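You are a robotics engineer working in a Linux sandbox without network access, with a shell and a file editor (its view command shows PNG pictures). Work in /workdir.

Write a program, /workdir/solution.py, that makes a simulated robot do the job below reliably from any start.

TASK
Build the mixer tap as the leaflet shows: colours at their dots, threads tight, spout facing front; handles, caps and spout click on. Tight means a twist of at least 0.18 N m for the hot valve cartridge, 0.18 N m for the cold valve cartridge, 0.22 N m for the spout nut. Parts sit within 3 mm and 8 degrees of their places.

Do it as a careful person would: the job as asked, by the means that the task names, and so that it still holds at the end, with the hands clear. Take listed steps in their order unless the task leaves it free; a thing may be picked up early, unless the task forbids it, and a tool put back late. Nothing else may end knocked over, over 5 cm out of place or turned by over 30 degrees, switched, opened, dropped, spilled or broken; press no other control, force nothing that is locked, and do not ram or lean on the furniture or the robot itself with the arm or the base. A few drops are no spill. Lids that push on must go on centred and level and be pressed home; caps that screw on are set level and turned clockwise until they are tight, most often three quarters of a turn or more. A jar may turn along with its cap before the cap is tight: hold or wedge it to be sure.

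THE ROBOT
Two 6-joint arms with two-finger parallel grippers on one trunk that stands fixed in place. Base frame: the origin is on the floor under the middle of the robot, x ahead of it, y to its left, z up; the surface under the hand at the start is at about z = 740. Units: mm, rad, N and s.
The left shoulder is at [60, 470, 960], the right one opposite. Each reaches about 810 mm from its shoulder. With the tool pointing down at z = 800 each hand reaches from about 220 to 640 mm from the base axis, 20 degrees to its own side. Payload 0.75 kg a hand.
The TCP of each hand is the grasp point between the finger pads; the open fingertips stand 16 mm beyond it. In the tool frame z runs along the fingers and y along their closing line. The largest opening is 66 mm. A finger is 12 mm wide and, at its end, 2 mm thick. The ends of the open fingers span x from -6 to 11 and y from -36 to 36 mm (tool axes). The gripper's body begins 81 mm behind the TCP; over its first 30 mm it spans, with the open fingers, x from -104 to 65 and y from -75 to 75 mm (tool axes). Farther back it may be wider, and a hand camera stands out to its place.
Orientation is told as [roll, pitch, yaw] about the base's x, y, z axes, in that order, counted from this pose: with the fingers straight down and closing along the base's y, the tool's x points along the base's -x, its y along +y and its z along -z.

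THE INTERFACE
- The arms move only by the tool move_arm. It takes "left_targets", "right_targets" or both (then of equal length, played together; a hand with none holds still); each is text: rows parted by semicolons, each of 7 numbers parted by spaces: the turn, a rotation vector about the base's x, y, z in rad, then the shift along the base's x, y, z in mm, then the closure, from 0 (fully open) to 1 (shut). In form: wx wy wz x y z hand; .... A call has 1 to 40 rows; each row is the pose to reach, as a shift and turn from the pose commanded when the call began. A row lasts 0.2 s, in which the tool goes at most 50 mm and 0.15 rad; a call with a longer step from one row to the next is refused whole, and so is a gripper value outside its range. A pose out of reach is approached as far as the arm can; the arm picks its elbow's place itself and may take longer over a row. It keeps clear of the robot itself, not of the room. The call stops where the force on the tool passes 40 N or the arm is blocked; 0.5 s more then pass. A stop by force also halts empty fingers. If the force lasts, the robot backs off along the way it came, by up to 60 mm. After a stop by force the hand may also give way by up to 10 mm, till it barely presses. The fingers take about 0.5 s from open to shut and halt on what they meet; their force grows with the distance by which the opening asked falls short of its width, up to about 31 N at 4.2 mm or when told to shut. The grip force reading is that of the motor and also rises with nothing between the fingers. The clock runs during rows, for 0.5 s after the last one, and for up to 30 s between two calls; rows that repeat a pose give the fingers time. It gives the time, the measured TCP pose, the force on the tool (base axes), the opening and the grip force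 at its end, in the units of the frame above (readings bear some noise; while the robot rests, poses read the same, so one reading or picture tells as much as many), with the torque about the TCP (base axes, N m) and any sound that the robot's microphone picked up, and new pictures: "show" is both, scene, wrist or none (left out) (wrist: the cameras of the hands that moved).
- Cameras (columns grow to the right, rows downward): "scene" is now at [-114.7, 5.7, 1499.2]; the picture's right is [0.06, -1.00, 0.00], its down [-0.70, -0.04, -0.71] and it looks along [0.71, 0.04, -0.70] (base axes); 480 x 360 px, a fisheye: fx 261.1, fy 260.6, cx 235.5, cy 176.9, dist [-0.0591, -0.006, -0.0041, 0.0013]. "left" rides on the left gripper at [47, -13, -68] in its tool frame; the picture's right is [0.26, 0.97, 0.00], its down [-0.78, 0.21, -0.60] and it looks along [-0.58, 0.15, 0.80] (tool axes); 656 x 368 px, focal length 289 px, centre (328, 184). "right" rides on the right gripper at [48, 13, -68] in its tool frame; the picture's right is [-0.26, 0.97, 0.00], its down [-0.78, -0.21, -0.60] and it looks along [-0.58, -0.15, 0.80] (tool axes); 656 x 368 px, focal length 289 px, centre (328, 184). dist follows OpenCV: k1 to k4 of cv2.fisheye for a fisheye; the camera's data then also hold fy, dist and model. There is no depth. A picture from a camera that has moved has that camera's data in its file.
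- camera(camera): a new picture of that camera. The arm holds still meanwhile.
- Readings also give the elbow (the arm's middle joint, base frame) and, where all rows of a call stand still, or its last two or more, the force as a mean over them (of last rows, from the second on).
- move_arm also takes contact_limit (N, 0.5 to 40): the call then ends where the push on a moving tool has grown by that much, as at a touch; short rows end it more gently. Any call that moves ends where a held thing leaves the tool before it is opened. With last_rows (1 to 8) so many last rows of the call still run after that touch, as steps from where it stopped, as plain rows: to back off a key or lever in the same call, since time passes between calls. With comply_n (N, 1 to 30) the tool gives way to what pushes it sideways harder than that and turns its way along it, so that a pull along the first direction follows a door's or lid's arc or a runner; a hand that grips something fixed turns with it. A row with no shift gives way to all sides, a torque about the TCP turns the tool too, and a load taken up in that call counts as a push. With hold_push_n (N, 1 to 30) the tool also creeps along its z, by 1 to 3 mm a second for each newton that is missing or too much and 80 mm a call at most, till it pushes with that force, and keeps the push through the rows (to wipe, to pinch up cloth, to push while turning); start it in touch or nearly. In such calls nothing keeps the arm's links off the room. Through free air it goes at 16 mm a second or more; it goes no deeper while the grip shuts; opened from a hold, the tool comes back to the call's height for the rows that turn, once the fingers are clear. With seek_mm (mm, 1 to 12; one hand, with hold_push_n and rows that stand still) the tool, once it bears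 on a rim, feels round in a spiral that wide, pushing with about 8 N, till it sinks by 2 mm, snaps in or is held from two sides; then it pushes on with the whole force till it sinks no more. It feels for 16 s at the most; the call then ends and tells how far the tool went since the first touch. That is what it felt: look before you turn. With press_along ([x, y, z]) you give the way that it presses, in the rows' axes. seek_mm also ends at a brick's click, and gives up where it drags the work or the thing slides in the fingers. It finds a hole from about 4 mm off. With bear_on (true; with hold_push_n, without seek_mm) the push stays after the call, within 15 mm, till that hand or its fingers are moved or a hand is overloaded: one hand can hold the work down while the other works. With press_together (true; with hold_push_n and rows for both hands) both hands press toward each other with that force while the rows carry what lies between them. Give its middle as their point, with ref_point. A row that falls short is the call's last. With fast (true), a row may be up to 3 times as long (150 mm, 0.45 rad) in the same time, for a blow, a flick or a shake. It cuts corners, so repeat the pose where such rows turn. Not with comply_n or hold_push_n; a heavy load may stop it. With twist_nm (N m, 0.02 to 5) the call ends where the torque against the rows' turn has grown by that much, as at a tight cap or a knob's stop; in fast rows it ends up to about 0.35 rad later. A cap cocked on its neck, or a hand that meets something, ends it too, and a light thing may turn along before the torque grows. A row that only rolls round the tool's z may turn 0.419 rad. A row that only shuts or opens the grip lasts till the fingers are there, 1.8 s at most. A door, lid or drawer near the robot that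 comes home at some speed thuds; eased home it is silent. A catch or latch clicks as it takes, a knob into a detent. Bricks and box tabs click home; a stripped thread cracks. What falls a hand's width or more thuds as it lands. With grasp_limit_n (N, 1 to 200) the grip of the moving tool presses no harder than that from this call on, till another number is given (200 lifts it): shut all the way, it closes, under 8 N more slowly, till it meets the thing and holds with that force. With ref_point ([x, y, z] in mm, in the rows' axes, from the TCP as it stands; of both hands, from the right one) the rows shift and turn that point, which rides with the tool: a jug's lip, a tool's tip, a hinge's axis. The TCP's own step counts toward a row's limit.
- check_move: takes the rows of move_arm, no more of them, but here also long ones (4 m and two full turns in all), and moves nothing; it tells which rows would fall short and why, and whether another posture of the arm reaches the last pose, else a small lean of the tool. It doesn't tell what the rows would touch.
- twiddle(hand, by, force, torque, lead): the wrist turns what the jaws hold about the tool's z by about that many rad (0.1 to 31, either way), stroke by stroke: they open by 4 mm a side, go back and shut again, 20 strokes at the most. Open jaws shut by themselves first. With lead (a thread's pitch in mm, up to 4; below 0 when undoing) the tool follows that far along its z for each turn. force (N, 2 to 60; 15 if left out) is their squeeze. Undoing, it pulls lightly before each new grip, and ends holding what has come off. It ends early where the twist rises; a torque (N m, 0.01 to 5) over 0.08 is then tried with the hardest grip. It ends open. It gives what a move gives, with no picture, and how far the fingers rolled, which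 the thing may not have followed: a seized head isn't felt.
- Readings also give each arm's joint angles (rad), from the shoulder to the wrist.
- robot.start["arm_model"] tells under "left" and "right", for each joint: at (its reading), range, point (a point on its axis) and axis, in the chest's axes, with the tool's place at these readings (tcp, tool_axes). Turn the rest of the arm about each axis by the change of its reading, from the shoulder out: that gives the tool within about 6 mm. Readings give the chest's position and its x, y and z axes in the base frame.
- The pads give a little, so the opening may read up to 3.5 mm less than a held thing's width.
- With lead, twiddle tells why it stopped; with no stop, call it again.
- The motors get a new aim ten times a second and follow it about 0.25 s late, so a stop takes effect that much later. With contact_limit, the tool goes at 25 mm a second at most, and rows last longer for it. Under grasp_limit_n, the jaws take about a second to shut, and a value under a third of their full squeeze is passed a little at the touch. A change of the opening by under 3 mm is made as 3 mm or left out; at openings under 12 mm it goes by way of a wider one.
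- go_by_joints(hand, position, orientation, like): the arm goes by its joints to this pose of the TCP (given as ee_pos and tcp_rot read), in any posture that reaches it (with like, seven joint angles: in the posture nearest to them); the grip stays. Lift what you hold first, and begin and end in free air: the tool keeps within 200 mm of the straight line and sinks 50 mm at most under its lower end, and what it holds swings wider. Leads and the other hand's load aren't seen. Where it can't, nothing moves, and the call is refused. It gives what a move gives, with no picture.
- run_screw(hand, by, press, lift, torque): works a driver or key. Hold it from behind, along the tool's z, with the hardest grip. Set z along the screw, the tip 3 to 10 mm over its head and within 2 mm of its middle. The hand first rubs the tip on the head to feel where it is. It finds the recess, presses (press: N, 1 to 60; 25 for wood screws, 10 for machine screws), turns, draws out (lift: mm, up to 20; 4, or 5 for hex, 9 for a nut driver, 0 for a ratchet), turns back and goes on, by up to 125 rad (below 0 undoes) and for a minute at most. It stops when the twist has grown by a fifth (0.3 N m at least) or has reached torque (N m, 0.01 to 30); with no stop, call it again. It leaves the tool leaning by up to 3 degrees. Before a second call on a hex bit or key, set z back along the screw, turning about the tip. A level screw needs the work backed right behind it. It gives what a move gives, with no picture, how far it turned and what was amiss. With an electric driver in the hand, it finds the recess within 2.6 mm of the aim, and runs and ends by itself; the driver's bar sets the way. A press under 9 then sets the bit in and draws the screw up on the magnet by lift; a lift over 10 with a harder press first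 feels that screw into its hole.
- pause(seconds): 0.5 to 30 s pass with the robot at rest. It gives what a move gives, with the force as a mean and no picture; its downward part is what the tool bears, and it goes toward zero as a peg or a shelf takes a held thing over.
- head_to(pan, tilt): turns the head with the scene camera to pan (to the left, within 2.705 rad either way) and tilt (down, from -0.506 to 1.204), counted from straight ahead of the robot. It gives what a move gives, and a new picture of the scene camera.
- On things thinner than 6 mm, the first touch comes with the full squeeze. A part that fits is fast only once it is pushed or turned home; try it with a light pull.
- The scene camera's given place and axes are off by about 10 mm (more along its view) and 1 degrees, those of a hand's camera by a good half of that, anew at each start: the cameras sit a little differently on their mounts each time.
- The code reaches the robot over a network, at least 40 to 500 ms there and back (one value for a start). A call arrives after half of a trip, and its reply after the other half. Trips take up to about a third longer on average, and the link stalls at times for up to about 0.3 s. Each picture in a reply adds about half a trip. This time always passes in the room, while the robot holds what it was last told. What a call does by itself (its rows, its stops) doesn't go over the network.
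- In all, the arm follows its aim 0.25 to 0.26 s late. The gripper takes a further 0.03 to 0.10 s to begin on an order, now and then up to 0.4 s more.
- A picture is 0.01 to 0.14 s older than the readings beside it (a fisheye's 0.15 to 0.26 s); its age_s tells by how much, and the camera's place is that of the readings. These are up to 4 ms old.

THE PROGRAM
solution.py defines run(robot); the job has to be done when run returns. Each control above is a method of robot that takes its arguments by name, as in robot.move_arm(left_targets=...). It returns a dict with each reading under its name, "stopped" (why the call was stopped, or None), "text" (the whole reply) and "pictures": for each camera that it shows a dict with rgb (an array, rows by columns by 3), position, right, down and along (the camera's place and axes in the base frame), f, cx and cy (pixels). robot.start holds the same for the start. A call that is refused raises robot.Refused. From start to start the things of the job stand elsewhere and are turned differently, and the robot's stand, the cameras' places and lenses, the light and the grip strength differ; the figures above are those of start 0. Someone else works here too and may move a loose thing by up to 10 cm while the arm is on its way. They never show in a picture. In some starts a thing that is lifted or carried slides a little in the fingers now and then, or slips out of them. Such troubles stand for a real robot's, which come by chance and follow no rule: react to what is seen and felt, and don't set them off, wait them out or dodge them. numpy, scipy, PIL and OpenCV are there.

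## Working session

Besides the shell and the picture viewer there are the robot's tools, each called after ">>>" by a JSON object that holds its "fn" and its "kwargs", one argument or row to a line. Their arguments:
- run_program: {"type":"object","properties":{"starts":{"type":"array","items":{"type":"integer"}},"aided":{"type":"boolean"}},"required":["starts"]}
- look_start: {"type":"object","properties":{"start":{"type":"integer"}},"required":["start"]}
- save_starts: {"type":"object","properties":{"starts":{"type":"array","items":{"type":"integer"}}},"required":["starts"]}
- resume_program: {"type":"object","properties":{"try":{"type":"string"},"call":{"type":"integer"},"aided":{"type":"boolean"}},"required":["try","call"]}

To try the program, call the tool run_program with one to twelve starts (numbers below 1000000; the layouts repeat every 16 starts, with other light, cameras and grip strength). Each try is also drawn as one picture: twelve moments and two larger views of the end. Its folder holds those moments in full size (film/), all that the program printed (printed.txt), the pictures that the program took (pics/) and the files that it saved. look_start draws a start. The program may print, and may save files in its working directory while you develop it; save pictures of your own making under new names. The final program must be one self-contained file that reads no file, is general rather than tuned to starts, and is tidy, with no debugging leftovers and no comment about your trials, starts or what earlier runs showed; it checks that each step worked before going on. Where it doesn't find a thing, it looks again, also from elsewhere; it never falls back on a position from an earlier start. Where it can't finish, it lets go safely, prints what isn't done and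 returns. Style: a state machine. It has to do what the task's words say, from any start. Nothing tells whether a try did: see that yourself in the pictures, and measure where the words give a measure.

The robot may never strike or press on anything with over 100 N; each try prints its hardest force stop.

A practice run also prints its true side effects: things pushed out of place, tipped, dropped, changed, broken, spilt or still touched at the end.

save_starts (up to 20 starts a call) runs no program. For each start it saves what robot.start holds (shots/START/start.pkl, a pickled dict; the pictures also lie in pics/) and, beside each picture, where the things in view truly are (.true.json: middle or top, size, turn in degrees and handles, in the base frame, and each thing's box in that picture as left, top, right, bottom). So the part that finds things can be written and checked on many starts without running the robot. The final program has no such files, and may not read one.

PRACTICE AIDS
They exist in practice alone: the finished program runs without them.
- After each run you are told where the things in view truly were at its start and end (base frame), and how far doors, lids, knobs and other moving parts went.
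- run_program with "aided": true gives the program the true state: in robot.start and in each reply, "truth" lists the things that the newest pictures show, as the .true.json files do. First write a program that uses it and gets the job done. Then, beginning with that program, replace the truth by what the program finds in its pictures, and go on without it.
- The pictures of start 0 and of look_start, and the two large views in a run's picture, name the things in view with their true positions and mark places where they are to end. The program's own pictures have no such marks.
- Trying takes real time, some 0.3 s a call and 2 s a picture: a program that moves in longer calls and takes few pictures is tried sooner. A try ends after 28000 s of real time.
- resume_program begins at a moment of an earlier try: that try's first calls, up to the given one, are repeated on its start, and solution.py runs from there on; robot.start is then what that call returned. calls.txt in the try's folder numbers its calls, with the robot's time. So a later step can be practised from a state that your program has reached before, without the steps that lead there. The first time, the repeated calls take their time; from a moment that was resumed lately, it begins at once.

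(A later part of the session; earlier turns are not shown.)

```bash
cd /workdir; cat src/30_models.py src/40_arm.py
```

```text
# ---------------------------------------------------------------- the things and the gripper

# A box with upright rounded edges, for keeping clear of: a cylinder if its half sizes are nil.
Solid = namedtuple('Solid', 'radius low high half_x half_y x y', defaults=(0, 0, 0, 0))

# A part is held at this height on its axis, that far above the fingers' lowest corner, and keeps a share of its width.
Grip = namedtuple('Grip', 'height depth width force squash', defaults=(200, 1.0))

ROUND = 36

PORT, PLATE_TOP, DECK_TOP, FLANGE_TOP, BOSS_TOP = 76.0, 18.4, 41.2, 46.7, 57.5
DOT_X = -41.9
SPOUT_IN_STAND = pose([1.0, 0, 13.0], ry(-2 * DEG))


def circle(radius, z, x=0.0, y=0.0, count=40):
    angles = np.arange(count) * 2 * np.pi / count
    return np.c_[x + radius * np.cos(angles), y + radius * np.sin(angles), np.full(count, z)]


def lathe(look, *profile, x=0.0, y=0.0, weight=1.0, count=40):
    return Shape(np.vstack([circle(radius, z, x, y, count) for radius, z in profile]), look, weight)


def prism(look, corners, *heights, weight=1.0):
    corners = np.array(corners, float)
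    parts = np.arange(10)[:, None, None] / 10
    rim = (corners * (1 - parts) + np.roll(corners, -1, 0) * parts).reshape(-1, 2)
    return Shape(np.vstack([np.c_[rim, np.full(len(rim), z)] for z in heights]), look, weight)


def rectangle(x0, x1, y0, y1):
    return [(x0, y0), (x1, y0), (x1, y1), (x0, y1)]


def moved(shapes, frame):
    return [shape._replace(points=apply(frame, shape.points)) for shape in shapes]


def shell(solid):
    """A solid as a shape that only hides."""
    rim = circle(solid.radius + 1e-3, 0, count=16)[:, :2] @ rz(np.pi / 16)[:2, :2]
    rim += np.sign(rim) * [solid.half_x, solid.half_y] + [solid.x, solid.y]
    return Shape(np.vstack([np.c_[rim, np.full(16, z)] for z in (solid.low, solid.high)]), 'dark', 0)


class Kind:
    """A kind of thing. Its symmetry counts the turns about its axis that leave it as it was.

    Its tilts are the angles in degrees from the upright at which its axis can rest on the table, the usual one first.
    """

    def __init__(self, hue, shapes, solids, symmetry=1, grip=None, tilts=(0, 90, 180)):
        self.hue, self.shapes, self.solids = hue, shapes, solids
        self.symmetry, self.grip, self.tilts = symmetry, grip, tilts
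        self.shells = [shell(solid) for solid in solids]
        self.corners = np.vstack([shape.points for shape in self.shells])
        self.middle = UP * (grip.height if grip else 20)
        self.opening = grip.width + 10 if grip else None
        self.extent = norm(self.corners - self.middle, axis=1).max()


def body():
    angles = np.arange(-4, 5) * np.pi / 8
    end = np.c_[28.16 * np.sin(angles), 76.36 + 28.16 * np.cos(angles)]
    deck = np.vstack([end, -end])
    shapes = [prism('dark', rectangle(-54.5, 49.2, -134.2, 134.2), 0, PLATE_TOP),
              *(lathe('light', (4.4, 20.7), x=x, y=y) for x in (DOT_X, 37.0) for y in (-121.8, 121.8)),
              *(lathe('dot', (8.2, 19.4), x=DOT_X, y=y) for y in (PORT, -PORT)),
              prism('dark', deck, PLATE_TOP, DECK_TOP, weight=0), prism('deck', deck, DECK_TOP)]
    solids = [Solid(0, 0, PLATE_TOP + 2, 52, 134.2, -2.6), Solid(28.2, 0, DECK_TOP, 0, PORT)]
    for y, radius, top, collar in (PORT, 14.45, FLANGE_TOP, 11), (-PORT, 14.45, FLANGE_TOP, 11), (0, 16.76, BOSS_TOP, 11.7):
        shapes += [lathe('brass', (radius, DECK_TOP), (radius, top - .7), (radius - .7, top), y=y),
                   lathe('brass', (collar, top), (collar, top + 2.1), (collar - .6, top + 2.7), y=y)]
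        solids.append(Solid(radius, 0, top, y=y))
    return Kind(None, shapes, solids)


def holder(length, foot, height, *holes):
    shapes = [prism('wood', rectangle(-20.3, 20.3, -foot, foot), 0, 1.8),
              prism('wood', rectangle(-20.3, 20.3, -length, length), 1.8, height),
              *(lathe('hole', (9.64, height), y=y) for y in holes)]
    return Kind(None, shapes, [Solid(0, 0, 4, 20.3, foot), Solid(0, 0, height, 20.3, length)])


def cartridge(colour):
    shapes = [lathe('brass', (6.8, 0), (8.68, 1.8), (8.68, 15.75)), lathe(colour, (13.17, 15.75), (13.17, 29.3)),
              lathe(colour, (8.83, 29.3), (8.83, 35.7), (6.5, 37.8)), lathe('brass', (3.86, 37.8), (3.86, 60.5), (3.1, 61.3))]
    solids = [Solid(13.25, 15.7, 29.3), Solid(8.8, 0, 37.8), Solid(3.9, 37.8, 61.3)]
    return Kind(colour, shapes, solids, ROUND, Grip(23, 4, 26.5), (90, 0))


def handle(colour):
    spoke = [lathe('chrome', (4, 13), (4, 21.8), weight=.3, count=16),
             lathe('chrome', (5.6, 21.8), (5.6, 25.7), (3.2, 28), weight=.3, count=16)]
    shapes = [lathe(colour, (12.3, 0), (12.45, 21.8), (10.5, 23.9)), lathe('dark', (4.1, 0)),
              lathe('not ' + colour, (4.9, 27.3), (3.7, 28.7))]
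    for quarter in range(4):
        shapes += moved(spoke, pose(16.4 * UP, rz(quarter * np.pi / 2) @ ry(np.pi / 2)))
    solids = [Solid(12.5, 0, 24.6), Solid(5, 24.6, 29), Solid(5, 12, 22, 23, 0), Solid(5, 12, 22, 0, 23)]
    return Kind(colour, shapes, solids, 4, Grip(19.5, 4.5, 25), (0, 57, 157))


def cap(colour):
    shapes = [lathe(colour, (9.36, 0), (9.36, 8.8), (7.9, 10.8)), lathe('white', (6.3, 11.2)), lathe('dark', (5, 0))]
    return Kind(colour, shapes, [Solid(9.4, 0, 11.2)], ROUND, Grip(5, 3, 18.8))


def spout():
    bend, neck, angles = 40.5, 112.5, np.linspace(0, np.pi, 17)
    rings = [circle(10.15, 30, count=24), *(circle(10.15, 0, bend, count=24) @ ry(a) + [-bend, 0, neck] for a in angles),
             circle(10.15, 106, -2 * bend, count=24)]
    shapes = [lathe('chrome', (13.2, 27), (13.2, 28.4), (11, 30), weight=2),
              *(Shape(np.vstack(pair), 'chrome', .5) for pair in zip(rings, rings[1:]))]
    solids = [Solid(10, 0, neck), Solid(13.5, 25, 30)]
    solids += [Solid(10, z - 8, z + 9, x=x) for x, _, z in (ring.mean(0) for ring in rings[3::2])]
    return Kind('pale', shapes, solids, 1, Grip(95, 7, 20.2), (91.3,))


KINDS = {
    'body': body(), 'block': holder(63.5, 76, 26.5, -35, 35), 'stand': holder(26.8, 43.3, 38.6), 'spout': spout(),
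    'uncharted': Kind(None, [], [Solid(0, 0, 185, 300, 600)]),
    'trunk': Kind(None, [], [Solid(0, 0, 849, 191, 560), Solid(110, 0, 1000, x=60, y=470), Solid(110, 0, 1000, x=60, y=-470)]),
    'leaflet': Kind(None, [], [Solid(0, 0, 290, 10, 220, 10)]),
    'seal': Kind('dark', [lathe('dark', (14.25, 0), (14.75, .5), (14.75, 6.2), (14.25, 6.7))],
                 [Solid(14.8, 0, 6.5)], ROUND, Grip(3.8, 2.5, 29.6, 10, .535), (0, 90)),
    'gland ring': Kind('pale', [lathe('light', (16.85, 0), (16.85, 5.65), weight=.5), lathe('white', (16.8, 5.65)),
                                lathe('grey', (12.4, 5.65))],
                       [Solid(16.8, 0, 5.7)], ROUND, Grip(3.6, 2.3, 33.5, 10), (0, 90)),
    'nut': Kind('pale', [lathe('chrome', (21.95, 0), (21.95, 19), (20.5, 20.4), weight=.5), lathe('steel', (20.5, 20.4)),
                         lathe('chrome', (11.25, 20.4), weight=.5), lathe('hole', (9.7, 18.8)), lathe('grey', (18, 0))],
                [Solid(22, 0, 20.4)], ROUND, Grip(13, 5, 44, 24)),
    'shroud': Kind('pale', [lathe('chrome', (21.9, 0), (21.9, 2.7), (18.4, 13.1), weight=.4),
                            lathe('chrome', (18.4, 13.1), (18.4, 35), (17.35, 37.4), weight=.6),
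                            lathe('steel', (17.35, 37.4), (4.8, 38.9)), lathe('hole', (4.8, 38.9), weight=2),
                            lathe('hole', (17.3, 0))],
                   [Solid(22, 0, 12), Solid(18.5, 12, 38.5)], ROUND, Grip(26, 6, 36.8, 25), (0, 96, 180)),
    **{f'{colour} {make.__name__}': make(colour) for colour in ('red', 'blue') for make in (cartridge, handle, cap)},
}


def finger_points(lengths):
    """The corners of a finger's three-cornered sections, that far back from its tip."""
    tip = np.array([[-1.5, 0, 16], [8.4, 0, 16], [8.4, 1.6, 16]])
    taper = np.array([[-.349, .0925, -1], [.2025, .0925, -1], [.2025, .435, -1]])
    return tip + np.multiply.outer(lengths, taper)


def finger_shapes(width, length=40):
    points = np.vstack([*finger_points(np.linspace(0, length, 16)), [-1.5, 1.6, 16]]) + [0, width / 2, 0]
    return [Shape(points * [1, side, 1], 'dark') for side in (1, -1)]


def finger_roots(width):
    return [prism('dark', rectangle(-18, 22, side * (width / 2 - 1), side * (width / 2 + 25)), -24, -20)
            for side in (1, -1)]


def crate(*spans):
    """Points on the faces of a box."""
    grid = np.stack(np.meshgrid(*(np.linspace(a, b, 2 + abs(b - a) // 17) for a, b in spans)), -1).reshape(-1, 3)
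    return grid[((grid == grid.min(0)) | (grid == grid.max(0))).any(1)]


def finger_bulk():
    """Points on the four-sided wedge that a finger needs room for."""
    lengths = np.r_[0:24:4, 24:98:9]
    sections = finger_points(lengths)
    corners = sections[:, 0] + sections[:, 2] - sections[:, 1] + np.outer(lengths.clip(0, 16), [-.07, .07, 0])
    sections = np.concatenate([sections, corners[:, None]], 1)
    return np.vstack([*sections, *(sections + np.roll(sections, 1, 1)) / 2])


FINGER = finger_bulk()
HOUSING = np.vstack([crate((-32, 32), (-75, 75), (-111, -81)), crate((36, 66), (-32, 32), (-105, -55)),
                     crate((-104, -36), (-22, 22), (-150, -95)),
                     *(circle(42, z, count=12) for z in range(-130, -231, -20))])


def fingers(opening):
    finger = FINGER + [0, opening / 2, 0]
    return np.vstack([finger, finger * [1, -1, 1]])


def pad_point(axes, depth):
    """The middle of the finger pad where it is that far above its lowest corner, in the tool's frame."""
    rim = finger_points([0, 20])[[0, 0, 1, 1, 0], [0, 1, 1, 0, 0]] * [1, 0, 1]
    height = rim @ axes[2]
    height -= height[:2].min() + depth
    cuts = np.flatnonzero(np.diff(height > 0))
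    return np.mean([rim[k] + (rim[k + 1] - rim[k]) * height[k] / (height[k] - height[k + 1]) for k in cuts], 0)


class Thing:
    """Something on the table, and where it is believed to be."""

    def __init__(self, name, place):
        self.name, self.kind, self.place = name, KINDS[name], place
        self.fitted = self.handy = False

    @property
    def middle(self):
        return apply(self.place, self.kind.middle)

    @property
    def on_table(self):
        return self.middle[2] < TABLE + 35

    def shapes(self, camera, doubt=False):
        """Its shapes where it is. Of a part, the farthest come first, and last the flat ones that face the camera."""
        shapes, lens = self.kind.shapes, inv(camera @ self.place)[:3, 3]
        if self.kind.grip:
            flat = [(shape, shape.points[0, 2]) for shape in shapes if not np.ptp(shape.points[:, 2])]
            shapes = sorted((shape for shape in shapes if np.ptp(shape.points[:, 2])),
                            key=lambda shape: -norm(shape.points.mean(0) - lens))
            shapes += [shape for shape, z in flat if (lens[2] > z) == (z > 0)]
            doubt = doubt or self.kind.hue == 'pale' and not level(self.place)
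        return [shape._replace(doubt=doubt) for shape in moved(shapes, self.place)]

    def shells(self):
        return moved(self.kind.shells, self.place)

    def distance(self, points):
        """How far each point lies outside the thing."""
        radius, low, high, half_x, half_y, x, y = np.array(self.kind.solids, float).T[:, :, None]
        local = ((points - self.place[:3, 3]) @ self.place[:3, :3]).T
        along, across = np.abs(local[0] - x) - half_x, np.abs(local[1] - y) - half_y
        aside = np.hypot(along.clip(0), across.clip(0)) + np.maximum(along, across).clip(max=0) - radius
        above = np.maximum(low - local[2], local[2] - high)
        return (np.hypot(aside.clip(0), above.clip(0)) + np.maximum(aside, above).clip(max=0)).min(0)
# ---------------------------------------------------------------- one arm

OPENING = 66.0
STIFFNESS = np.array([45.0, 265.0, 227.0, 10.0, 37.0, 10.0]) * 1000

# The arm's errors: joint zeros, the shoulder's place, the tool's mount, and a rest that depends on the posture.
ERROR_SPREAD = np.r_[np.array([2.5, .7, .7, 3, 3, 4]) * DEG, 20, 20, 3,
                     [.3 * DEG] * 3, [.5] * 3, [.15 * DEG] * 3, [.5] * 3]
POSTURAL = slice(15, 21)


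def friction(q):
    """How far each joint's command lies off the joint at rest, and how much farther it must lie to move it."""
    stretch = UPPER_ARM * np.sin(q[1] + ELBOW_OFFSET) + FOREARM * np.sin(q[1] + q[2])
    return (np.array([0, 1 - .055 * stretch, -6.5, 0, -1, 0]) / 1000,
            np.array([2.5, 8 + .02 * stretch, 7, 2, 3, 2]) / 1000)


class Setback(Exception):
    """A step did not go as planned."""


class Arm:
    """An arm that learns its own errors from what its camera sees and steers round its friction."""

    def __init__(self, robot, side):
        self.robot, self.side, self.sign = robot, side, 1 if side == 'left' else -1
        self.errors, self.doubt = np.zeros(len(ERROR_SPREAD)), np.diag(ERROR_SPREAD ** 2)
        self.opening, self.trim, self.snapped = OPENING, np.zeros(6), False
        self.read(robot.start)
        self.command = self.last_sighting = self.q
        self.adrift, self.calibrated = True, False
        picture = robot.start['pictures'][side]
        self.eye = camera_of(picture) @ forward(self.q, self.sign)
        self.gain = np.ones(3)

    def read(self, reply):
        """Takes in a reply. The joint readings are coarse, so the tool's position refines them."""
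        q, position = np.delete(reply[self.side + '_joint angles'], 2), np.array(reply[self.side + '_ee_pos'])
        lever = slopes(lambda angles: forward(angles, self.sign), q, position)[3:]
        miss = position - forward(q, self.sign)[:3, 3]
        self.q = q + lever.T @ np.linalg.solve(lever @ lever.T + 200 ** 2 * np.eye(3), miss)
        self.width = reply[self.side + '_width']
        self.force = np.array(reply[self.side + '_wrist_force'])
        self.snapped |= any(sound in reply.get('text', '') for sound in ('snap', 'click'))
        self.reply = reply

    def tool_at(self, q, errors=None):
        errors = self.errors if errors is None else errors
        tool = forward(q + errors[:6], self.sign) @ pose(errors[12:15], turn_by(errors[9:12]))
        return pose(tool[:3, 3] + errors[6:9] + errors[18:21], turn_by(errors[15:18]) @ tool[:3, :3])

    def joints_for(self, tool):
        errors = self.errors
        tool = pose(tool[:3, 3] - errors[6:9] - errors[18:21], turn_by(-errors[15:18]) @ tool[:3, :3])
        q = inverse(tool @ inv(pose(errors[12:15], turn_by(errors[9:12]))), self.sign) - errors[:6]
        return wrap(q)

    @property
    def tool(self):
        return self.tool_at(self.q)

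    @property
    def camera(self):
        """Takes the base frame to the camera's axes."""
        return self.eye @ inv(self.tool)

    def radial(self, point):
        return bearing(point[:2] - shoulder(self.sign)[:2])

    # ------------------------------------------------------------ moving

    def send(self, commands, pace=1.0, **options):
        """Commands the joints through these angles, in rows as long as the pace allows."""
        path = [self.command]
        for target in commands:
            start, count = path[-1], 1
            while True:
                steps = list(np.linspace(start, target, count + 1))
                tools = [forward(q, self.sign) for q in steps]
                stride = max(max(norm(a[:3, 3] - b[:3, 3]) / 48, norm(turn_of(a @ inv(b))) / .145)
                             for a, b in zip(tools, tools[1:])) / pace
                if stride <= 1:
                    break
                count = max(count + 1, int(count * stride))
            path += steps[1:]
        path = path[1:] + path[-1:]
        for first in range(0, len(path), 40):
            piece, origin = path[first:first + 40], forward(self.command, self.sign)
            rows = [np.r_[twist_of(forward(q, self.sign) @ inv(origin), origin[:3, 3]), 1 - self.opening / OPENING]
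                    for q in piece]
            text = ';'.join(' '.join(f'{value:.5f}' for value in row) for row in rows)
            self.read(self.robot.move_arm(**{self.side + '_targets': text}, **options))
            self.command = piece[-1]
            if self.reply['stopped'] or 'out of reach' in self.reply['text']:
                self.command, self.adrift = self.q, True
                raise Setback(f"the {self.side} arm was stopped: {self.reply['stopped'] or 'out of reach'}")

    def lead(self, path, torque):
        """The commands that draw the joints along a path, each ahead of its joint by the friction's play."""
        commands, q = [], self.q
        for target in path:
            sag, play = friction(target)
            moving = np.abs(target - q) > .0008
            way = np.where(moving, np.sign(target - q), np.tanh(torque / 500))
            commands.append(target + sag + play * way + torque / STIFFNESS)
            q = np.where(moving, target, q)
        return commands

    def follow(self, path, pace=1.0):
        """Goes along a path of joint angles through free air."""
        self.trim = np.zeros(6)
        self.send(self.lead(path, np.zeros(6)), pace)
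        if np.abs(self.q - path[-1]).max() > .08:
            self.adrift = True
            raise Setback(f'the {self.side} arm fell short')

    def anchor(self, q):
        """Goes to these joint angles by an absolute order, from which all later ones count."""
        tool = forward(q, self.sign)
        angles = Rotation.from_matrix(tool[:3, :3] @ FINGERS_DOWN).as_euler('xyz')
        self.read(self.robot.go_by_joints(hand=self.side, position=list(tool[:3, 3]), orientation=list(angles),
                                          like=list(np.insert(q, 2, 0))))
        self.command, self.adrift = q, False

    def line(self, tool, start=None):
        """Joint angles along the straight way to a pose."""
        start = self.tool if start is None else start
        twist = twist_of(tool @ inv(start), start[:3, 3])
        count = int(max(norm(twist[:3]) / .1, norm(twist[3:]) / 15)) + 1
        tools = [displacement(twist * k / count, start[:3, 3]) @ start for k in range(1, count + 1)]
        return [self.joints_for(tool).clip(JOINT_LOW, JOINT_HIGH) for tool in tools]

    def glide(self, tool, pace=.4):
        self.follow(self.line(tool), pace)

    def fine(self, q, twist, pivot):
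        """The change of the shoulder's and the wrist's joints that best gives a twist, above all its shift."""
        weights, used, change = np.r_[10, 10, 10, 1, 1, 1.0], [1, 3, 4, 5], np.zeros(6)
        lever = slopes(self.tool_at, q, pivot) * weights[:, None]
        change[used] = np.linalg.lstsq(lever[:, used], twist * weights, rcond=None)[0]
        return np.clip(change, -.08, .08)

    def steer(self, tool, point, kept=(0, 2)):
        """A small exact move: the shoulder lowers a point of the tool, and the wrist keeps it over its place."""
        miss = twist_of(tool @ inv(self.tool), apply(self.tool, point))
        miss[5] = min(miss[5], 0)
        change = self.fine(self.q, miss, apply(tool, point))
        target = self.q + change
        command = self.lead([target], np.zeros(6))[0] + self.trim
        command[list(kept)] = self.command[list(kept)]
        if change[1] > .0008:
            command[1] = max(command[1] - .002, self.command[1] + change[1])
        else:
            command[1] = min(self.command[1], self.q[1] + friction(self.q)[0][1] + .012)
        self.send([command], .1)
        self.trim[3:] = np.clip(self.trim[3:] + .4 * (target - self.q)[3:], -.015, .015)

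    def relax(self):
        """Stops pressing on anything."""
        self.send([self.q + friction(self.q)[0]], .1)

    def miss(self, tool, point):
        return apply(self.tool, point) - apply(tool, point)

    def settle(self, tool, point, slack):
        """Steers a point of the tool down onto its place."""
        heights = [np.inf] * 2
        for _ in range(6):
            *aside, above = self.miss(tool, point)
            if above < 1 and norm(aside) < slack - min(above, 0) / 3 or 3 < above > heights[-2] - 2:
                break
            heights.append(above)
            self.steer(tool, point)
        *aside, above = self.miss(tool, point)
        if norm(aside) > 2.5 or above > 3:
            raise Setback(f'the {self.side} hand did not get to its place')

    def come(self, tool, point, slack=.7):
        """Lowers a point of the tool onto its place. The waist and the elbow, which stick most, arrive first."""
        q = self.joints_for(tool)
        self.glide(self.tool_at(q + self.fine(q, np.r_[0, 0, 0, 12 * UP], apply(tool, point))))
        self.steer(raised(tool, 4), point, kept=())
        self.settle(tool, point, slack)

    def sink(self, tool, point):
        """Lowers a point of the tool till it is at its place or bears on something, and tells how far above it is."""
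        above, stalls = self.miss(tool, point)[2], 0
        while above > .5 and stalls < 2:
            self.steer(raised(tool, max(above - 4, -1)), point)
            above, before = self.miss(tool, point)[2], above
            stalls = stalls + 1 if before - above < .6 else 0
        return above

    def press(self, point, most):
        """Presses a point of the tool down ever harder till something snaps. The elbow is left to its friction."""
        start, base, (sag, play) = self.tool, self.q, friction(self.q)
        down = self.fine(base, np.r_[0, 0, 0, -UP], apply(start, point))
        lever, brace = -slopes(self.tool_at, base, apply(start, point))[5], np.zeros(6)
        for force in range(6, most + 1, 3):
            if self.snapped:
                break
            target = base - down * self.miss(start, point)[2]
            brace += (target - self.q) * [.5, 0, 0, .5, .5, 0]
            torque = force * lever
            self.send([target + brace + sag + play * np.tanh(torque / 500) * [1, 1, -.2, 1, 1, 1] + torque / STIFFNESS], .1)

    def bear(self, tools, point, force, pace=.1):
        """Goes through some poses while a point of the tool presses down with a force."""
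        path = [self.joints_for(tool) for tool in tools]
        self.send(self.lead(path, -force * slopes(self.tool_at, path[-1], apply(tools[-1], point))[5]), pace)

    def draw(self, start, point, height):
        """Draws a point of the tool straight up out of a hole. Where it binds, it eases off and then pulls harder."""
        for pull in 3, 6, 9, 12, 17, 22, 27:
            rise, before = self.miss(start, point)[2], -np.inf
            while rise > before + 3:
                if rise > height:
                    return
                self.bear([raised(start, rise + step) for step in (1.5, 9)], point, -pull)
                rise, before = self.miss(start, point)[2], rise
            self.follow([self.q], .2)
        raise Setback(f'the {self.side} hand cannot draw the part out')

    def set_fingers(self, opening, **options):
        self.opening = opening
        self.send([self.command], **options)

    def holds(self, grip):
        return self.opening == 0 and grip.width * grip.squash - 6 < self.width < grip.width + 3

    def close(self, grip):
        self.set_fingers(0, grasp_limit_n=grip.force)
        if not self.holds(grip):
            raise Setback(f'the {self.side} fingers did not close well on the part')

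    @property
    def twist(self):
        """The torque in N m that the hand exerts about the upright, from how far its last joint lags."""
        return abs((self.command - self.q)[5] * STIFFNESS[5] / 1000 / self.tool[2, 2])

    # ------------------------------------------------------------ seeing

    def look(self):
        picture = self.robot.camera(camera=self.side)['pictures'][self.side]
        view = View(picture['rgb'] * self.gain, picture['f'], [picture['cx'] - .5, picture['cy'] - .5])
        view.hidden = view.cover(finger_shapes(self.width, 75), self.eye, 4)
        return view

    def find_own_fingers(self, view):
        """Learns how the camera sits from where it sees the fingers."""
        twist = np.zeros(6)
        for reaches in (40, 30, 25, 20, 15, 10), (6, 4, 3, 2, 2):
            view.hidden = view.cover(finger_roots(self.width), self.eye @ displacement(twist, np.zeros(3)), 2)
            match = fit(view, finger_shapes(self.width), self.eye, np.zeros(3), spread(.4, 6), reaches, twist)
            twist = match.twist
        if match.share > .8:
            self.eye = self.eye @ displacement(twist, np.zeros(3))
        return match.share > .8

    def sight(self, view, shapes, pivot, looseness=np.zeros((6, 6)), reach=12, least=.5, **search):
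        """Finds shapes near their expected place and learns from it. Gives their own displacement, or None."""
        kept = np.exp(-norm(self.q - self.last_sighting) ** 2 / .5)
        fading = np.ones(len(self.errors))
        fading[POSTURAL] = kept
        self.errors, self.last_sighting = self.errors * fading, self.q
        self.doubt = self.doubt * np.outer(fading, fading) + np.diag(ERROR_SPREAD ** 2 * (1.02 - fading ** 2) * (fading < 1))
        lever = -slopes(lambda errors: self.tool_at(self.q, errors), self.errors, pivot)
        expected = lever @ self.doubt @ lever.T + looseness + spread(.03, .05)
        match = locate(view, shapes, self.camera, pivot, expected, reach, **search)
        if match.share < least or match.count < 15:
            return None
        gain = self.doubt @ lever.T @ inv(expected)
        seen = self.camera @ displacement(match.twist, pivot)
        self.errors = self.errors + gain @ match.twist
        self.doubt = self.doubt - gain @ (expected - inv(match.information)) @ gain.T
        return inv(self.camera) @ seen

    def viewpoint(self, target, heading, lean, distance, row=100):
        """The tool pose from which the camera has the target in that row of its picture."""
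        axes, ray = attitude(heading, lean), np.array([0, (row - 184) / 289, 1])
        return pose(target - axes @ apply(inv(self.eye), ray / norm(ray) * distance), axes)
```

```bash
cd /workdir; cat src/50_bench.py src/60_planner.py
```

```text
# ---------------------------------------------------------------- what is on the table

INVENTORY = {name: 2 if name in ('seal', 'shroud') else 1 for name, kind in KINDS.items() if kind.hue}
LEAFLET_LEAN = 22 * DEG


def resting_poses(kind, spot, tilts):
    """The ways in which a part may rest at a spot of the table, with its axis at some angles from the upright."""
    places, points = [], np.vstack([shape.points for shape in kind.shapes])
    centre = (points.min(0) + points.max(0)) / 2
    for tilt in tilts:
        yaws = range(0, 360, 24) if tilt % 180 else (0, 22, 45, 67) if kind.symmetry == 4 else (0,)
        for yaw, roll in product(yaws, {ROUND: [0], 4: [45], 1: [90, -90]}[kind.symmetry]):
            axes = rz(yaw * DEG) @ ry(tilt * DEG) @ rz(roll * DEG)
            places.append(pose(spot - (axes @ centre) * [1, 1, 0] - (points @ axes[2]).min() * UP, axes))
    return places


def leeway(thing, shift):
    """How far a thing on the table may be from where it is believed to be."""
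    if not level(thing.place):
        tip = np.r_[np.cross(UP, thing.place[:3, 2]) * 4 * DEG, 0, 0, 0]
        return spread([.01, .01, 10], [shift, shift, .5]) + np.outer(tip, tip)
    if thing.name == 'spout':
        return spread([1, 1, 5], [shift, shift, .7])
    return spread([.01, .01, {ROUND: .01, 4: 12, 1: 3}[thing.kind.symmetry]], [shift, shift, .2])


def spins(thing):
    """Turns about its own axis from which to search for a thing that looks different when turned."""
    angles = {4: (-33, -22, -11, 11, 22, 33)}.get(thing.kind.symmetry, ())
    return [np.r_[thing.place[:3, 2] * angle * DEG, 0, 0, 0] for angle in angles]


class Bench:
    """The table and what is known to be on it."""

    def __init__(self, view, camera):
        """Finds the table and what is fixed on it in the head camera's plan view."""
        masks = hues(view.rgb)
        green = blobs(morph(masks['green'], cv2.MORPH_OPEN, 7), 5000)
        if not green:
            raise Setback('the table was not seen')
        self.edge = cv2.convexHull(np.float32(view.on_level(pixels_of(green[0]), camera, TABLE)[:, :2]))[:, 0]
        self.things, self.dropped = [], set()
        covered = morph(self.table(view, camera) & ~masks['green'], cv2.MORPH_CLOSE, 3)
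        for blob in blobs(morph(covered, cv2.MORPH_OPEN, 23), 1700):
            if masks['pale'][blob].mean() > .4:
                self.add_leaflet(view.on_level(pixels_of(blob), camera, TABLE))
            elif masks['dark'][blob].mean() > .3:
                self.add_fixture(view, camera, blob, {'body': 275})
        for blob in blobs(morph(masks['wood'] & self.bare(view, camera), cv2.MORPH_OPEN, 7), 150):
            self.add_fixture(view, camera, blob, {'block': 150, 'stand': 75})
        for name in 'body', 'stand', 'leaflet':
            if len(self.named(name)) != 1:
                raise Setback(f'the {name} was not seen')
        self.body = self.named('body')[0]
        self.things.append(Thing('spout', self.named('stand')[0].place @ SPOUT_IN_STAND))
        dots = apply(camera @ self.body.place, [[DOT_X, y, PLATE_TOP] for y in (PORT, -PORT)])
        redness = sample(view.smooth, view.project(dots)) @ [1, 0, -1]
        self.hot = PORT * np.sign(redness[0] - redness[1])

    def add_leaflet(self, points):
        y = np.unique(points[:, 1])
        x = np.array([points[points[:, 1] == column, 0].min() for column in y])
        foot = x < np.percentile(x, 30) + 25
        for slack in 20, 10, 10:
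            slope, offset = np.polyfit(y[foot], x[foot], 1)
            foot = np.abs(x - slope * y - offset) < slack
        middle = (y[foot].min() + y[foot].max()) / 2
        axes = rz(-np.arctan(slope)) @ ry(LEAFLET_LEAN)
        self.things.append(Thing('leaflet', pose([slope * middle + offset, middle, TABLE], axes)))

    def add_fixture(self, view, camera, blob, lengths):
        """Adds the one of some oblong things, with these lengths, that a patch shows."""
        points = view.on_level(pixels_of(blob), camera, TABLE + 14)[:, :2]
        name = min(lengths, key=lambda name: abs(lengths[name] - np.ptp(points[:, 1])))
        thing = Thing(name, pose([*(points.min(0) + points.max(0)) / 2, TABLE]))
        match = locate(view, thing.shapes(camera), camera, thing.middle, spread([.001, .001, 2], [12, 12, .001]), 6)
        if match.share > .3 and abs(lengths[name] - np.ptp(points[:, 1])) < 50:
            thing.place = displacement(match.twist * [0, 0, 1, 1, 1, 0], thing.middle) @ thing.place
            self.things.append(thing)

    def inside(self, point):
        """How far a point lies within the table's edge."""
        return cv2.pointPolygonTest(self.edge, (float(point[0]), float(point[1])), True)

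    def named(self, name):
        return [thing for thing in self.things if thing.name == name]

    def loose(self):
        return [thing for thing in self.things if thing.kind.grip and not thing.fitted]

    def missing(self):
        return [name for name, count in INVENTORY.items() if len(self.named(name)) < count]

    def free_spots(self, but=None):
        """Spots of the table that are well clear of everything, those that both arms reach best first."""
        grid = np.dstack([*np.mgrid[240:640:20, -400:401:20], np.full((20, 41), TABLE)]).reshape(-1, 3)
        room = np.min([thing.distance(grid + 5 * UP) for thing in self.things if thing is not but], 0)
        room = np.minimum(room, [self.inside(spot) + 10 for spot in grid])
        reach = np.max([norm(grid - shoulder(sign), axis=1) for sign in (1, -1)], 0)
        spots = []
        for spot in grid[np.argsort(reach + 5 * (75 - room).clip(0) + 1000 * (room < 45))]:
            if len(spots) < 4 and all(norm(spot - other) > 70 for other in spots):
                spots.append(spot)
        return spots

    def cover(self, view, camera, but=None, margin=3):
        """The pixels that known things take up."""
        shells = [shape for thing in self.things if thing is not but for shape in thing.shells()]
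        return view.cover(shells, camera, margin)

    def table(self, view, camera):
        return morph(view.cover([prism('dark', self.edge, TABLE)], camera), cv2.MORPH_ERODE, 9)

    def bare(self, view, camera, margin=3):
        """The pixels in which nothing known hides the table."""
        return self.table(view, camera) & ~view.hidden & ~self.cover(view, camera, margin=margin)

    def clues(self, view, camera):
        """The spots where the plan view shows something unknown. Forgets the parts that have left their places."""
        green = np.float32(hues(view.rgb)['green'] & self.table(view, camera))[..., None] + np.full(3, 1e-4, np.float32)
        ratio = view.smooth * cv2.GaussianBlur(green, (0, 0), 9) / cv2.GaussianBlur(view.rgb * green + 1e-6, (0, 0), 9)
        odd = (ratio.max(2) > 1.13) | (ratio.min(2) < .75)
        for thing in self.loose():
            area = view.cover(thing.shells(), camera, 1)
            if thing.on_table and odd[area].mean() < .12:
                self.things.remove(thing)
        patches = blobs(morph(odd & self.bare(view, camera), cv2.MORPH_CLOSE, 5), 14)
        spots = [view.on_level(pixels_of(patch).mean(0), camera, TABLE + 8) for patch in patches if patch.sum() < 1400]
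        return [spot for spot in spots if self.inside(spot) > 20 and spot[0] < 800 and abs(spot[1]) < 620]

    def discover(self, view, camera):
        """Adds the missing parts that a hand camera's picture shows on the table."""
        free = self.bare(view, camera, 5)
        if free.sum() < 3000:
            return
        masks = hues(view.rgb * table_gain(view.rgb[free]))
        for hue in 'red', 'blue', 'pale', 'dark':
            for blob in blobs(morph(masks[hue] & free, cv2.MORPH_CLOSE, 5), 40)[:8]:
                names = [name for name in INVENTORY if KINDS[name].hue == hue and (name != 'spout' or name in self.dropped)]
                if free[blob].mean() < .5 or not set(names) & set(self.missing()):
                    continue
                thing = self.identify(view, camera, blob & free, names)
                if thing and thing.name in self.missing():
                    self.things.append(thing)
                    free &= ~view.cover(thing.shells(), camera, 5)

    def identify(self, view, camera, blob, names):
        """The part whose outline best fits a patch of colour, if any does."""
        pixels, best, found = pixels_of(blob), .55, None
        for name in names:
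            fallen = name in self.dropped and name in self.missing()
            height = 13 if KINDS[name].tilts[0] else .7 * max(solid.high for solid in KINDS[name].solids)
            spot = view.on_level((pixels.min(0) + pixels.max(0)) / 2, camera, TABLE + height) - height * UP
            if norm(apply(camera, spot)) > 360:
                continue
            for place in resting_poses(KINDS[name], spot, KINDS[name].tilts[:None if fallen else 1]):
                thing = Thing(name, place)
                match = locate(view, thing.shapes(camera), camera, thing.middle, leeway(thing, 6),
                               0 if 'cartridge' in name else 14)
                thing.place = displacement(match.twist, thing.middle) @ place
                area = view.cover(thing.shells(), camera, 2)
                whole = not (area & view.hidden).any() and not area[[0, -1]].any() and not area[:, [0, -1]].any()
                apart = all(other.distance(thing.middle[None]) > thing.kind.grip.width / 2 - 4 for other in self.things)
                score = match.share * area[blob].mean() ** .5 * whole * apart * (1.3 if name == 'spout' else 1)
                if score > best:
                    best, found = score, thing
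        return found
# ---------------------------------------------------------------- choosing arms, grips and ways

NOTCH = 10 * DEG
ROLLS = np.array([0, 10, -10, 20, -20, 27, -27, 33, -33]) * DEG
RELAY_COST = 3.0
NO_LOAD = np.zeros((0, 3))
TRUNK = Thing('trunk', pose())

Choice = namedtuple('Choice', 'cost tool', defaults=(np.inf, None))
Move = namedtuple('Move', 'cost arm thing pick put target fits', defaults=(np.inf,) + (None,) * 6)
Stroke = namedtuple('Stroke', 'cost arm lean turns', defaults=(np.inf, None, 0, ()))


def cheapest(options, nothing):
    return min([nothing, *options], key=lambda option: option.cost)


def grasp(kind, place, turn, lean):
    """The tool pose that holds a part, turned about the part's axis and leaning against it."""
    axes = place[:3, :3] @ attitude(turn, lean)
    middle = apply(place, kind.middle)
    depth = kind.grip.depth if upright(place) else min(6, 1.5 * kind.grip.depth, middle[2] - TABLE - 2) - 8 * abs(axes[2, 1])
    return pose(middle - axes @ pad_point(axes, max(depth, 1)), axes)


def peering(arm, tool):
    """A pose like another from which the camera looks well down: the hand dips, and the wrist rises in its place."""
    dip = ry(max(0, np.arccos(-(tool @ inv(arm.eye))[2, 2]) - 60 * DEG))
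    dipped = tool @ pose(HAND * (dip @ UP - UP), dip)
    return raised(dipped, tool[2, 3] - dipped[2, 3])


def yaw_between(kind, place, target):
    """The turn about its axis that takes a part from the target to a place, and the share that is no symmetry."""
    axes = target[:3, :3].T @ place[:3, :3]
    turn = np.arctan2(axes[1, 0] - axes[0, 1], axes[0, 0] + axes[1, 1])
    return turn, 0.0 if kind.symmetry == ROUND else wrap(turn, 2 * np.pi / kind.symmetry)


def seated(held, target, like):
    """The tool pose that has the held part at the target, turned as nearly as may be like another pose."""
    turn, excess = yaw_between(held.kind, like @ held.place, target)
    return target @ pose(rotation=rz(turn - excess)) @ inv(held.place)


class Planner:
    """Weighs the poses of an arm by its reach and by how clear it stays of a set of things."""

    def __init__(self, things, arms=(), shunned=(), daring=0):
        self.things, self.arms, self.shunned, self.daring = things, arms, shunned, daring

    def gaps(self, points, limit):
        """The gaps between some points and each thing that comes within a limit of them."""
        gaps = [limit]
        for thing in self.things:
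            near = points[((points - thing.middle) ** 2).sum(1) < (thing.kind.extent + limit) ** 2]
            if len(near):
                gaps.append(thing.distance(near).min() + self.daring)
        return np.minimum(gaps, limit)

    def berth(self, arm, q, gripper):
        """The gap that the gripper leaves to the table and to the robot's own body."""
        gap, read = apply(arm.tool_at(q), HOUSING)[:, 2].min() - TABLE, forward(q, arm.sign)
        return gap if read[0, 3] > 460 else min(gap, TRUNK.distance(apply(read, gripper)).min())

    def clearance(self, arm, q, opening, load=NO_LOAD):
        """The least gap that the gripper, the forearm and what is held leave."""
        gripper = np.vstack([HOUSING, fingers(opening), load])
        points = apply(arm.tool_at(q), np.vstack([gripper, forearm(q, arm.sign)]))
        return min(self.gaps(points, 25).min(), self.berth(arm, q, gripper))

    @staticmethod
    def strain(arm, tool):
        """The cost of a pose for the arm itself: a stretched elbow and a straight wrist steer badly."""
        if norm(tool[:3, 3] - HAND * tool[:3, 2] - shoulder(arm.sign)) > 650:
            return np.inf
        q = arm.joints_for(tool)
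        bend = q[2] - ELBOW_OFFSET
        if bend < .3 or (q < JOINT_LOW + JOINT_MARGIN).any() or (q > JOINT_HIGH - JOINT_MARGIN).any():
            return np.inf
        return 8 * max(0, .9 - bend) ** 2 + 6 * max(0, .8 - q[4]) ** 2 + .1 * q[3] ** 2 + .03 * q[5] ** 2

    def effort(self, arm, tool):
        """The cost of working in a pose: a leaning hand gives way, most of all when it leans aside."""
        leaning = tool[:3, 2] @ rz(arm.radial(tool[:3, 3]))
        return self.strain(arm, tool) + 1.5 * leaning[0] ** 2 + 4 * leaning[1] ** 2

    def approach(self, arm, tool, opening, room=4):
        """A pose on the way to another from which the camera sees what is before the fingers, if there is room."""
        for back, up in (38, 12), (25, 25), (12, 38), (60, 10):
            start = raised(tool @ pose(-back * UP), up)
            if all(self.clearance(arm, arm.joints_for(raised(start, height)), opening) > room for height in (0, 30, 60, 90)):
                return start
        return None

    def opening(self, tool, part):
        """How wide to open the fingers for a part: where it is cramped, they share the room that there is."""
        gap = self.gaps(apply(tool, fingers(part.kind.opening)), 5 + self.daring).min() - self.daring
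        return part.kind.opening - min(5 - gap, 4)

    def crowding(self, arm, tool, part):
        """The cost of how near to other things the open hand comes on its way to a part."""
        q = arm.joints_for(tool)
        bulk = apply(tool, np.vstack([HOUSING, forearm(q, arm.sign)]))
        wide = np.r_[self.gaps(bulk, 20), min(self.berth(arm, q, HOUSING), 20)]
        if min(wide.min() - 4, part.distance(bulk).min() - 3) < 0:
            return np.inf
        opening = self.opening(tool, part)
        tips = apply(tool, fingers(opening))
        narrow = self.gaps(tips, 9)
        if min(narrow.min() - 1.5, part.distance(tips).min() + self.daring - 2) < 0:
            return np.inf
        start = Planner(self.things + [part], daring=self.daring).approach(arm, tool, opening)
        if start is None or any(self.clearance(arm, arm.joints_for(raised(tool, up)), opening) < 3 for up in (25, 60)):
            return np.inf
        cramp = (part.kind.opening - opening) / 4
        return 8 * ((1 - wide / 20) ** 2).sum() + 8 * ((1 - narrow / 9) ** 2).sum() + cramp + self.strain(arm, start) / 4

    @staticmethod
    def best(tools, floors, surcharge, limit=np.inf):
        """The cheapest of some poses, whose costs are their floors and a surcharge that is slow to reckon."""
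        choice = Choice()
        for index in np.argsort(floors):
            if floors[index] >= min(choice.cost, limit):
                break
            choice = cheapest([Choice(floors[index] + surcharge(tools[index]), tools[index])], choice)
        return choice

    def vantage(self, arm, target, distance, swing=0.0):
        """A pose from which the camera sees the target from about above, swung that far from straight ahead."""
        tools, floors = [], []
        for turn in range(-40, 41, 20):
            for lean in range(-10, 51, 10):
                tools.append(arm.viewpoint(target, arm.radial(target) + swing + turn * DEG, lean * DEG, distance))
                floors.append(self.strain(arm, tools[-1]) + 2 * (turn / 40) ** 2 + (lean / 20) ** 2)
        return self.best(tools, floors, lambda tool: 0 if self.clearance(arm, arm.joints_for(tool), OPENING) > 20 else np.inf)

    def hold(self, part, stance, limit=np.inf):
        """The best tool pose for an arm, a lean against a part's axis and a turn about it, both in degrees."""
        arm, lean, turn = stance
        if part.kind.symmetry == ROUND and not level(part.place):
            turns = bearing(-part.place[2, :3] * np.sign(lean)) + ROLLS
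        else:
            turns = np.arange(turn, turn + 360, 360 / part.kind.symmetry) * DEG
        tools = [grasp(part.kind, part.place, turn, lean * DEG) for turn in turns
                 if part.place[2, :3] @ attitude(turn, lean * DEG)[:, 2] < (-.55 if part.on_table else -.17)]
        floors = [self.effort(arm, tool) + 12 * tool[2, 1] ** 2 + self.distrust(tool) for tool in tools]
        return self.best(tools, floors, lambda tool: self.crowding(arm, tool, part), limit)

    def holds(self, part, spacing, limit=np.inf):
        """The stances in which a part can be held with their best poses, the cheapest first."""
        turns = {ROUND: [0], 4: [45], 1: [*range(-110, -69, 10), *range(70, 111, 10)]}[part.kind.symmetry]
        found = [(stance, self.hold(part, stance, limit)) for stance in product(self.arms, range(-180, 180, spacing), turns)]
        return sorted((entry for entry in found if entry[1].tool is not None), key=lambda entry: entry[1].cost)

    def distrust(self, tool):
        """The cost of a pose like those in which something went wrong."""
        return 1.5 * sum(norm(turn_of(tool @ inv(other))) < .3 for other in self.shunned)

    def ease(self, part):
        """The cost of the best way to take hold of a part."""
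        return cheapest([choice for _, choice in self.holds(part, 5, 9)], Choice()).cost

    def link(self, holds, part, limit=np.inf):
        """The cheapest move that takes a part in one of some holds to a place."""
        best = Move()
        for stance, first in holds:
            if first.cost < min(best.cost, limit):
                second = self.hold(part, stance, min(best.cost, limit) - first.cost)
                best = cheapest([Move(first.cost + second.cost, stance[0], None, first.tool, second.tool, part.place)], best)
        return best

    def move(self, part, target, spots, spacing, direct):
        """The cheapest move of a part to the target, or else to a spot from which it gets there more easily."""
        if not part.kind.tilts[0] and not upright(part.place):
            return self.righting(part, spots, spacing)
        picks = self.holds(part, spacing)
        best = self.link(picks, Thing(part.name, target))._replace(fits=True) if direct else Move()
        if picks and best.cost > picks[0][1].cost + RELAY_COST:
            puts = self.holds(Thing(part.name, target), spacing)
            for place in [place for spot in spots for place in resting_poses(part.kind, spot, part.kind.tilts[:1])]:
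                between, limit = Thing(part.name, place), min(best.cost - RELAY_COST, picks[0][1].cost + 14)
                rest = self.link(puts, between, limit - picks[0][1].cost).cost
                first = self.link(picks, between, limit - rest)
                best = cheapest([first._replace(cost=first.cost + rest + RELAY_COST)], best)
        return best._replace(thing=part)

    def righting(self, part, spots, spacing):
        """A move that turns a fallen part as far back as the hand can, to let it settle by itself."""
        picks, side = self.holds(part, spacing), part.kind.tilts[1]
        ends = [(0, 0), (25, 0), *([(side, 0), (side + 15, 0)] if part.place[2, 2] < -.5 else []), (25, 40), (85, 45)]
        for tilt, height in ends:
            places = [raised(place, height) for spot in spots[:2] for place in resting_poses(part.kind, spot, [tilt])]
            move = cheapest([self.link(picks, Thing(part.name, place), 14) for place in places], Move())
            if move.arm:
                return move._replace(cost=move.cost + RELAY_COST + (tilt + height) / 10, thing=part)
        return Move()

    def pinch(self, part, direction):
        """The arm and the pose with which to close the fingers on an upright part along about that direction."""
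        skews = np.array([0, 15, -15, 30, -30, 180, 195, 165, 210, 150]) * DEG
        turns, moves = bearing(direction @ part.place[:3, :3]) + np.pi / 2 + skews, []
        for arm, lean in product(self.arms, np.arange(-5, 6) * NOTCH):
            tools = [grasp(part.kind, part.place, turn, lean) for turn in turns]
            floors = [self.effort(arm, tool) + 6 * np.sin(skew) ** 2 for tool, skew in zip(tools, skews)]
            cost, tool = self.best(tools, floors, lambda tool: self.crowding(arm, tool, part))
            moves.append(Move(cost, arm, part, tool))
        return cheapest(moves, Move())

    def stroke(self, part):
        """The arm, the lean and the clockwise run of turns with which to screw a part in."""
        turns, strokes = -NOTCH * np.arange(36), []
        for arm in self.arms:
            for lean in np.arange(-6, 7) * NOTCH:
                tools = [grasp(part.kind, part.place, turn, lean) for turn in turns]
                costs = [self.effort(arm, tool) for tool in tools]
                costs = np.tile([cost + self.crowding(arm, tool, part) if cost < 6 else np.inf
                                 for cost, tool in zip(costs, tools)], 2)
                for first in range(36):
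                    for count in range(2, 19, 2):
                        run = costs[first:first + count + 1]
                        strokes.append(Stroke(run.mean() + run.max() / 2 + 20 / count, arm, lean,
                                              turns[first] - NOTCH * np.arange(count + 1)))
        return cheapest(strokes, Stroke())

    def way(self, arm, goal, load=NO_LOAD):
        """Joint angles along a way to a pose: up, across at the least height that keeps clear, and down."""
        start, ways = arm.tool, []
        low = max(start[2, 3], goal[2, 3])
        for height in low + np.array([0, 25, 50, 80, 120, 170, 230]):
            up = arm.line(raised(start, height - start[2, 3]))
            down = arm.line(raised(goal, height - goal[2, 3]), goal)[::-1] + [arm.joints_for(goal)]
            across = list(np.linspace(up[-1], down[0], 3 + int(np.abs(down[0] - up[-1]).max() / .04)))
            gap = min(self.clearance(arm, q, max(arm.opening, arm.width), load) for q in across)
            sag = min(arm.tool_at(q)[2, 3] for q in across) - min(height, TABLE + 45)
            ways.append((min(gap, 20 + sag), up + down))
            if ways[-1][0] >= 18:
                break
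        gap, path = max(ways, key=lambda way: way[0])
        if gap < 4:
            raise Setback(f'the {arm.side} arm has no clear way')
        return path
```

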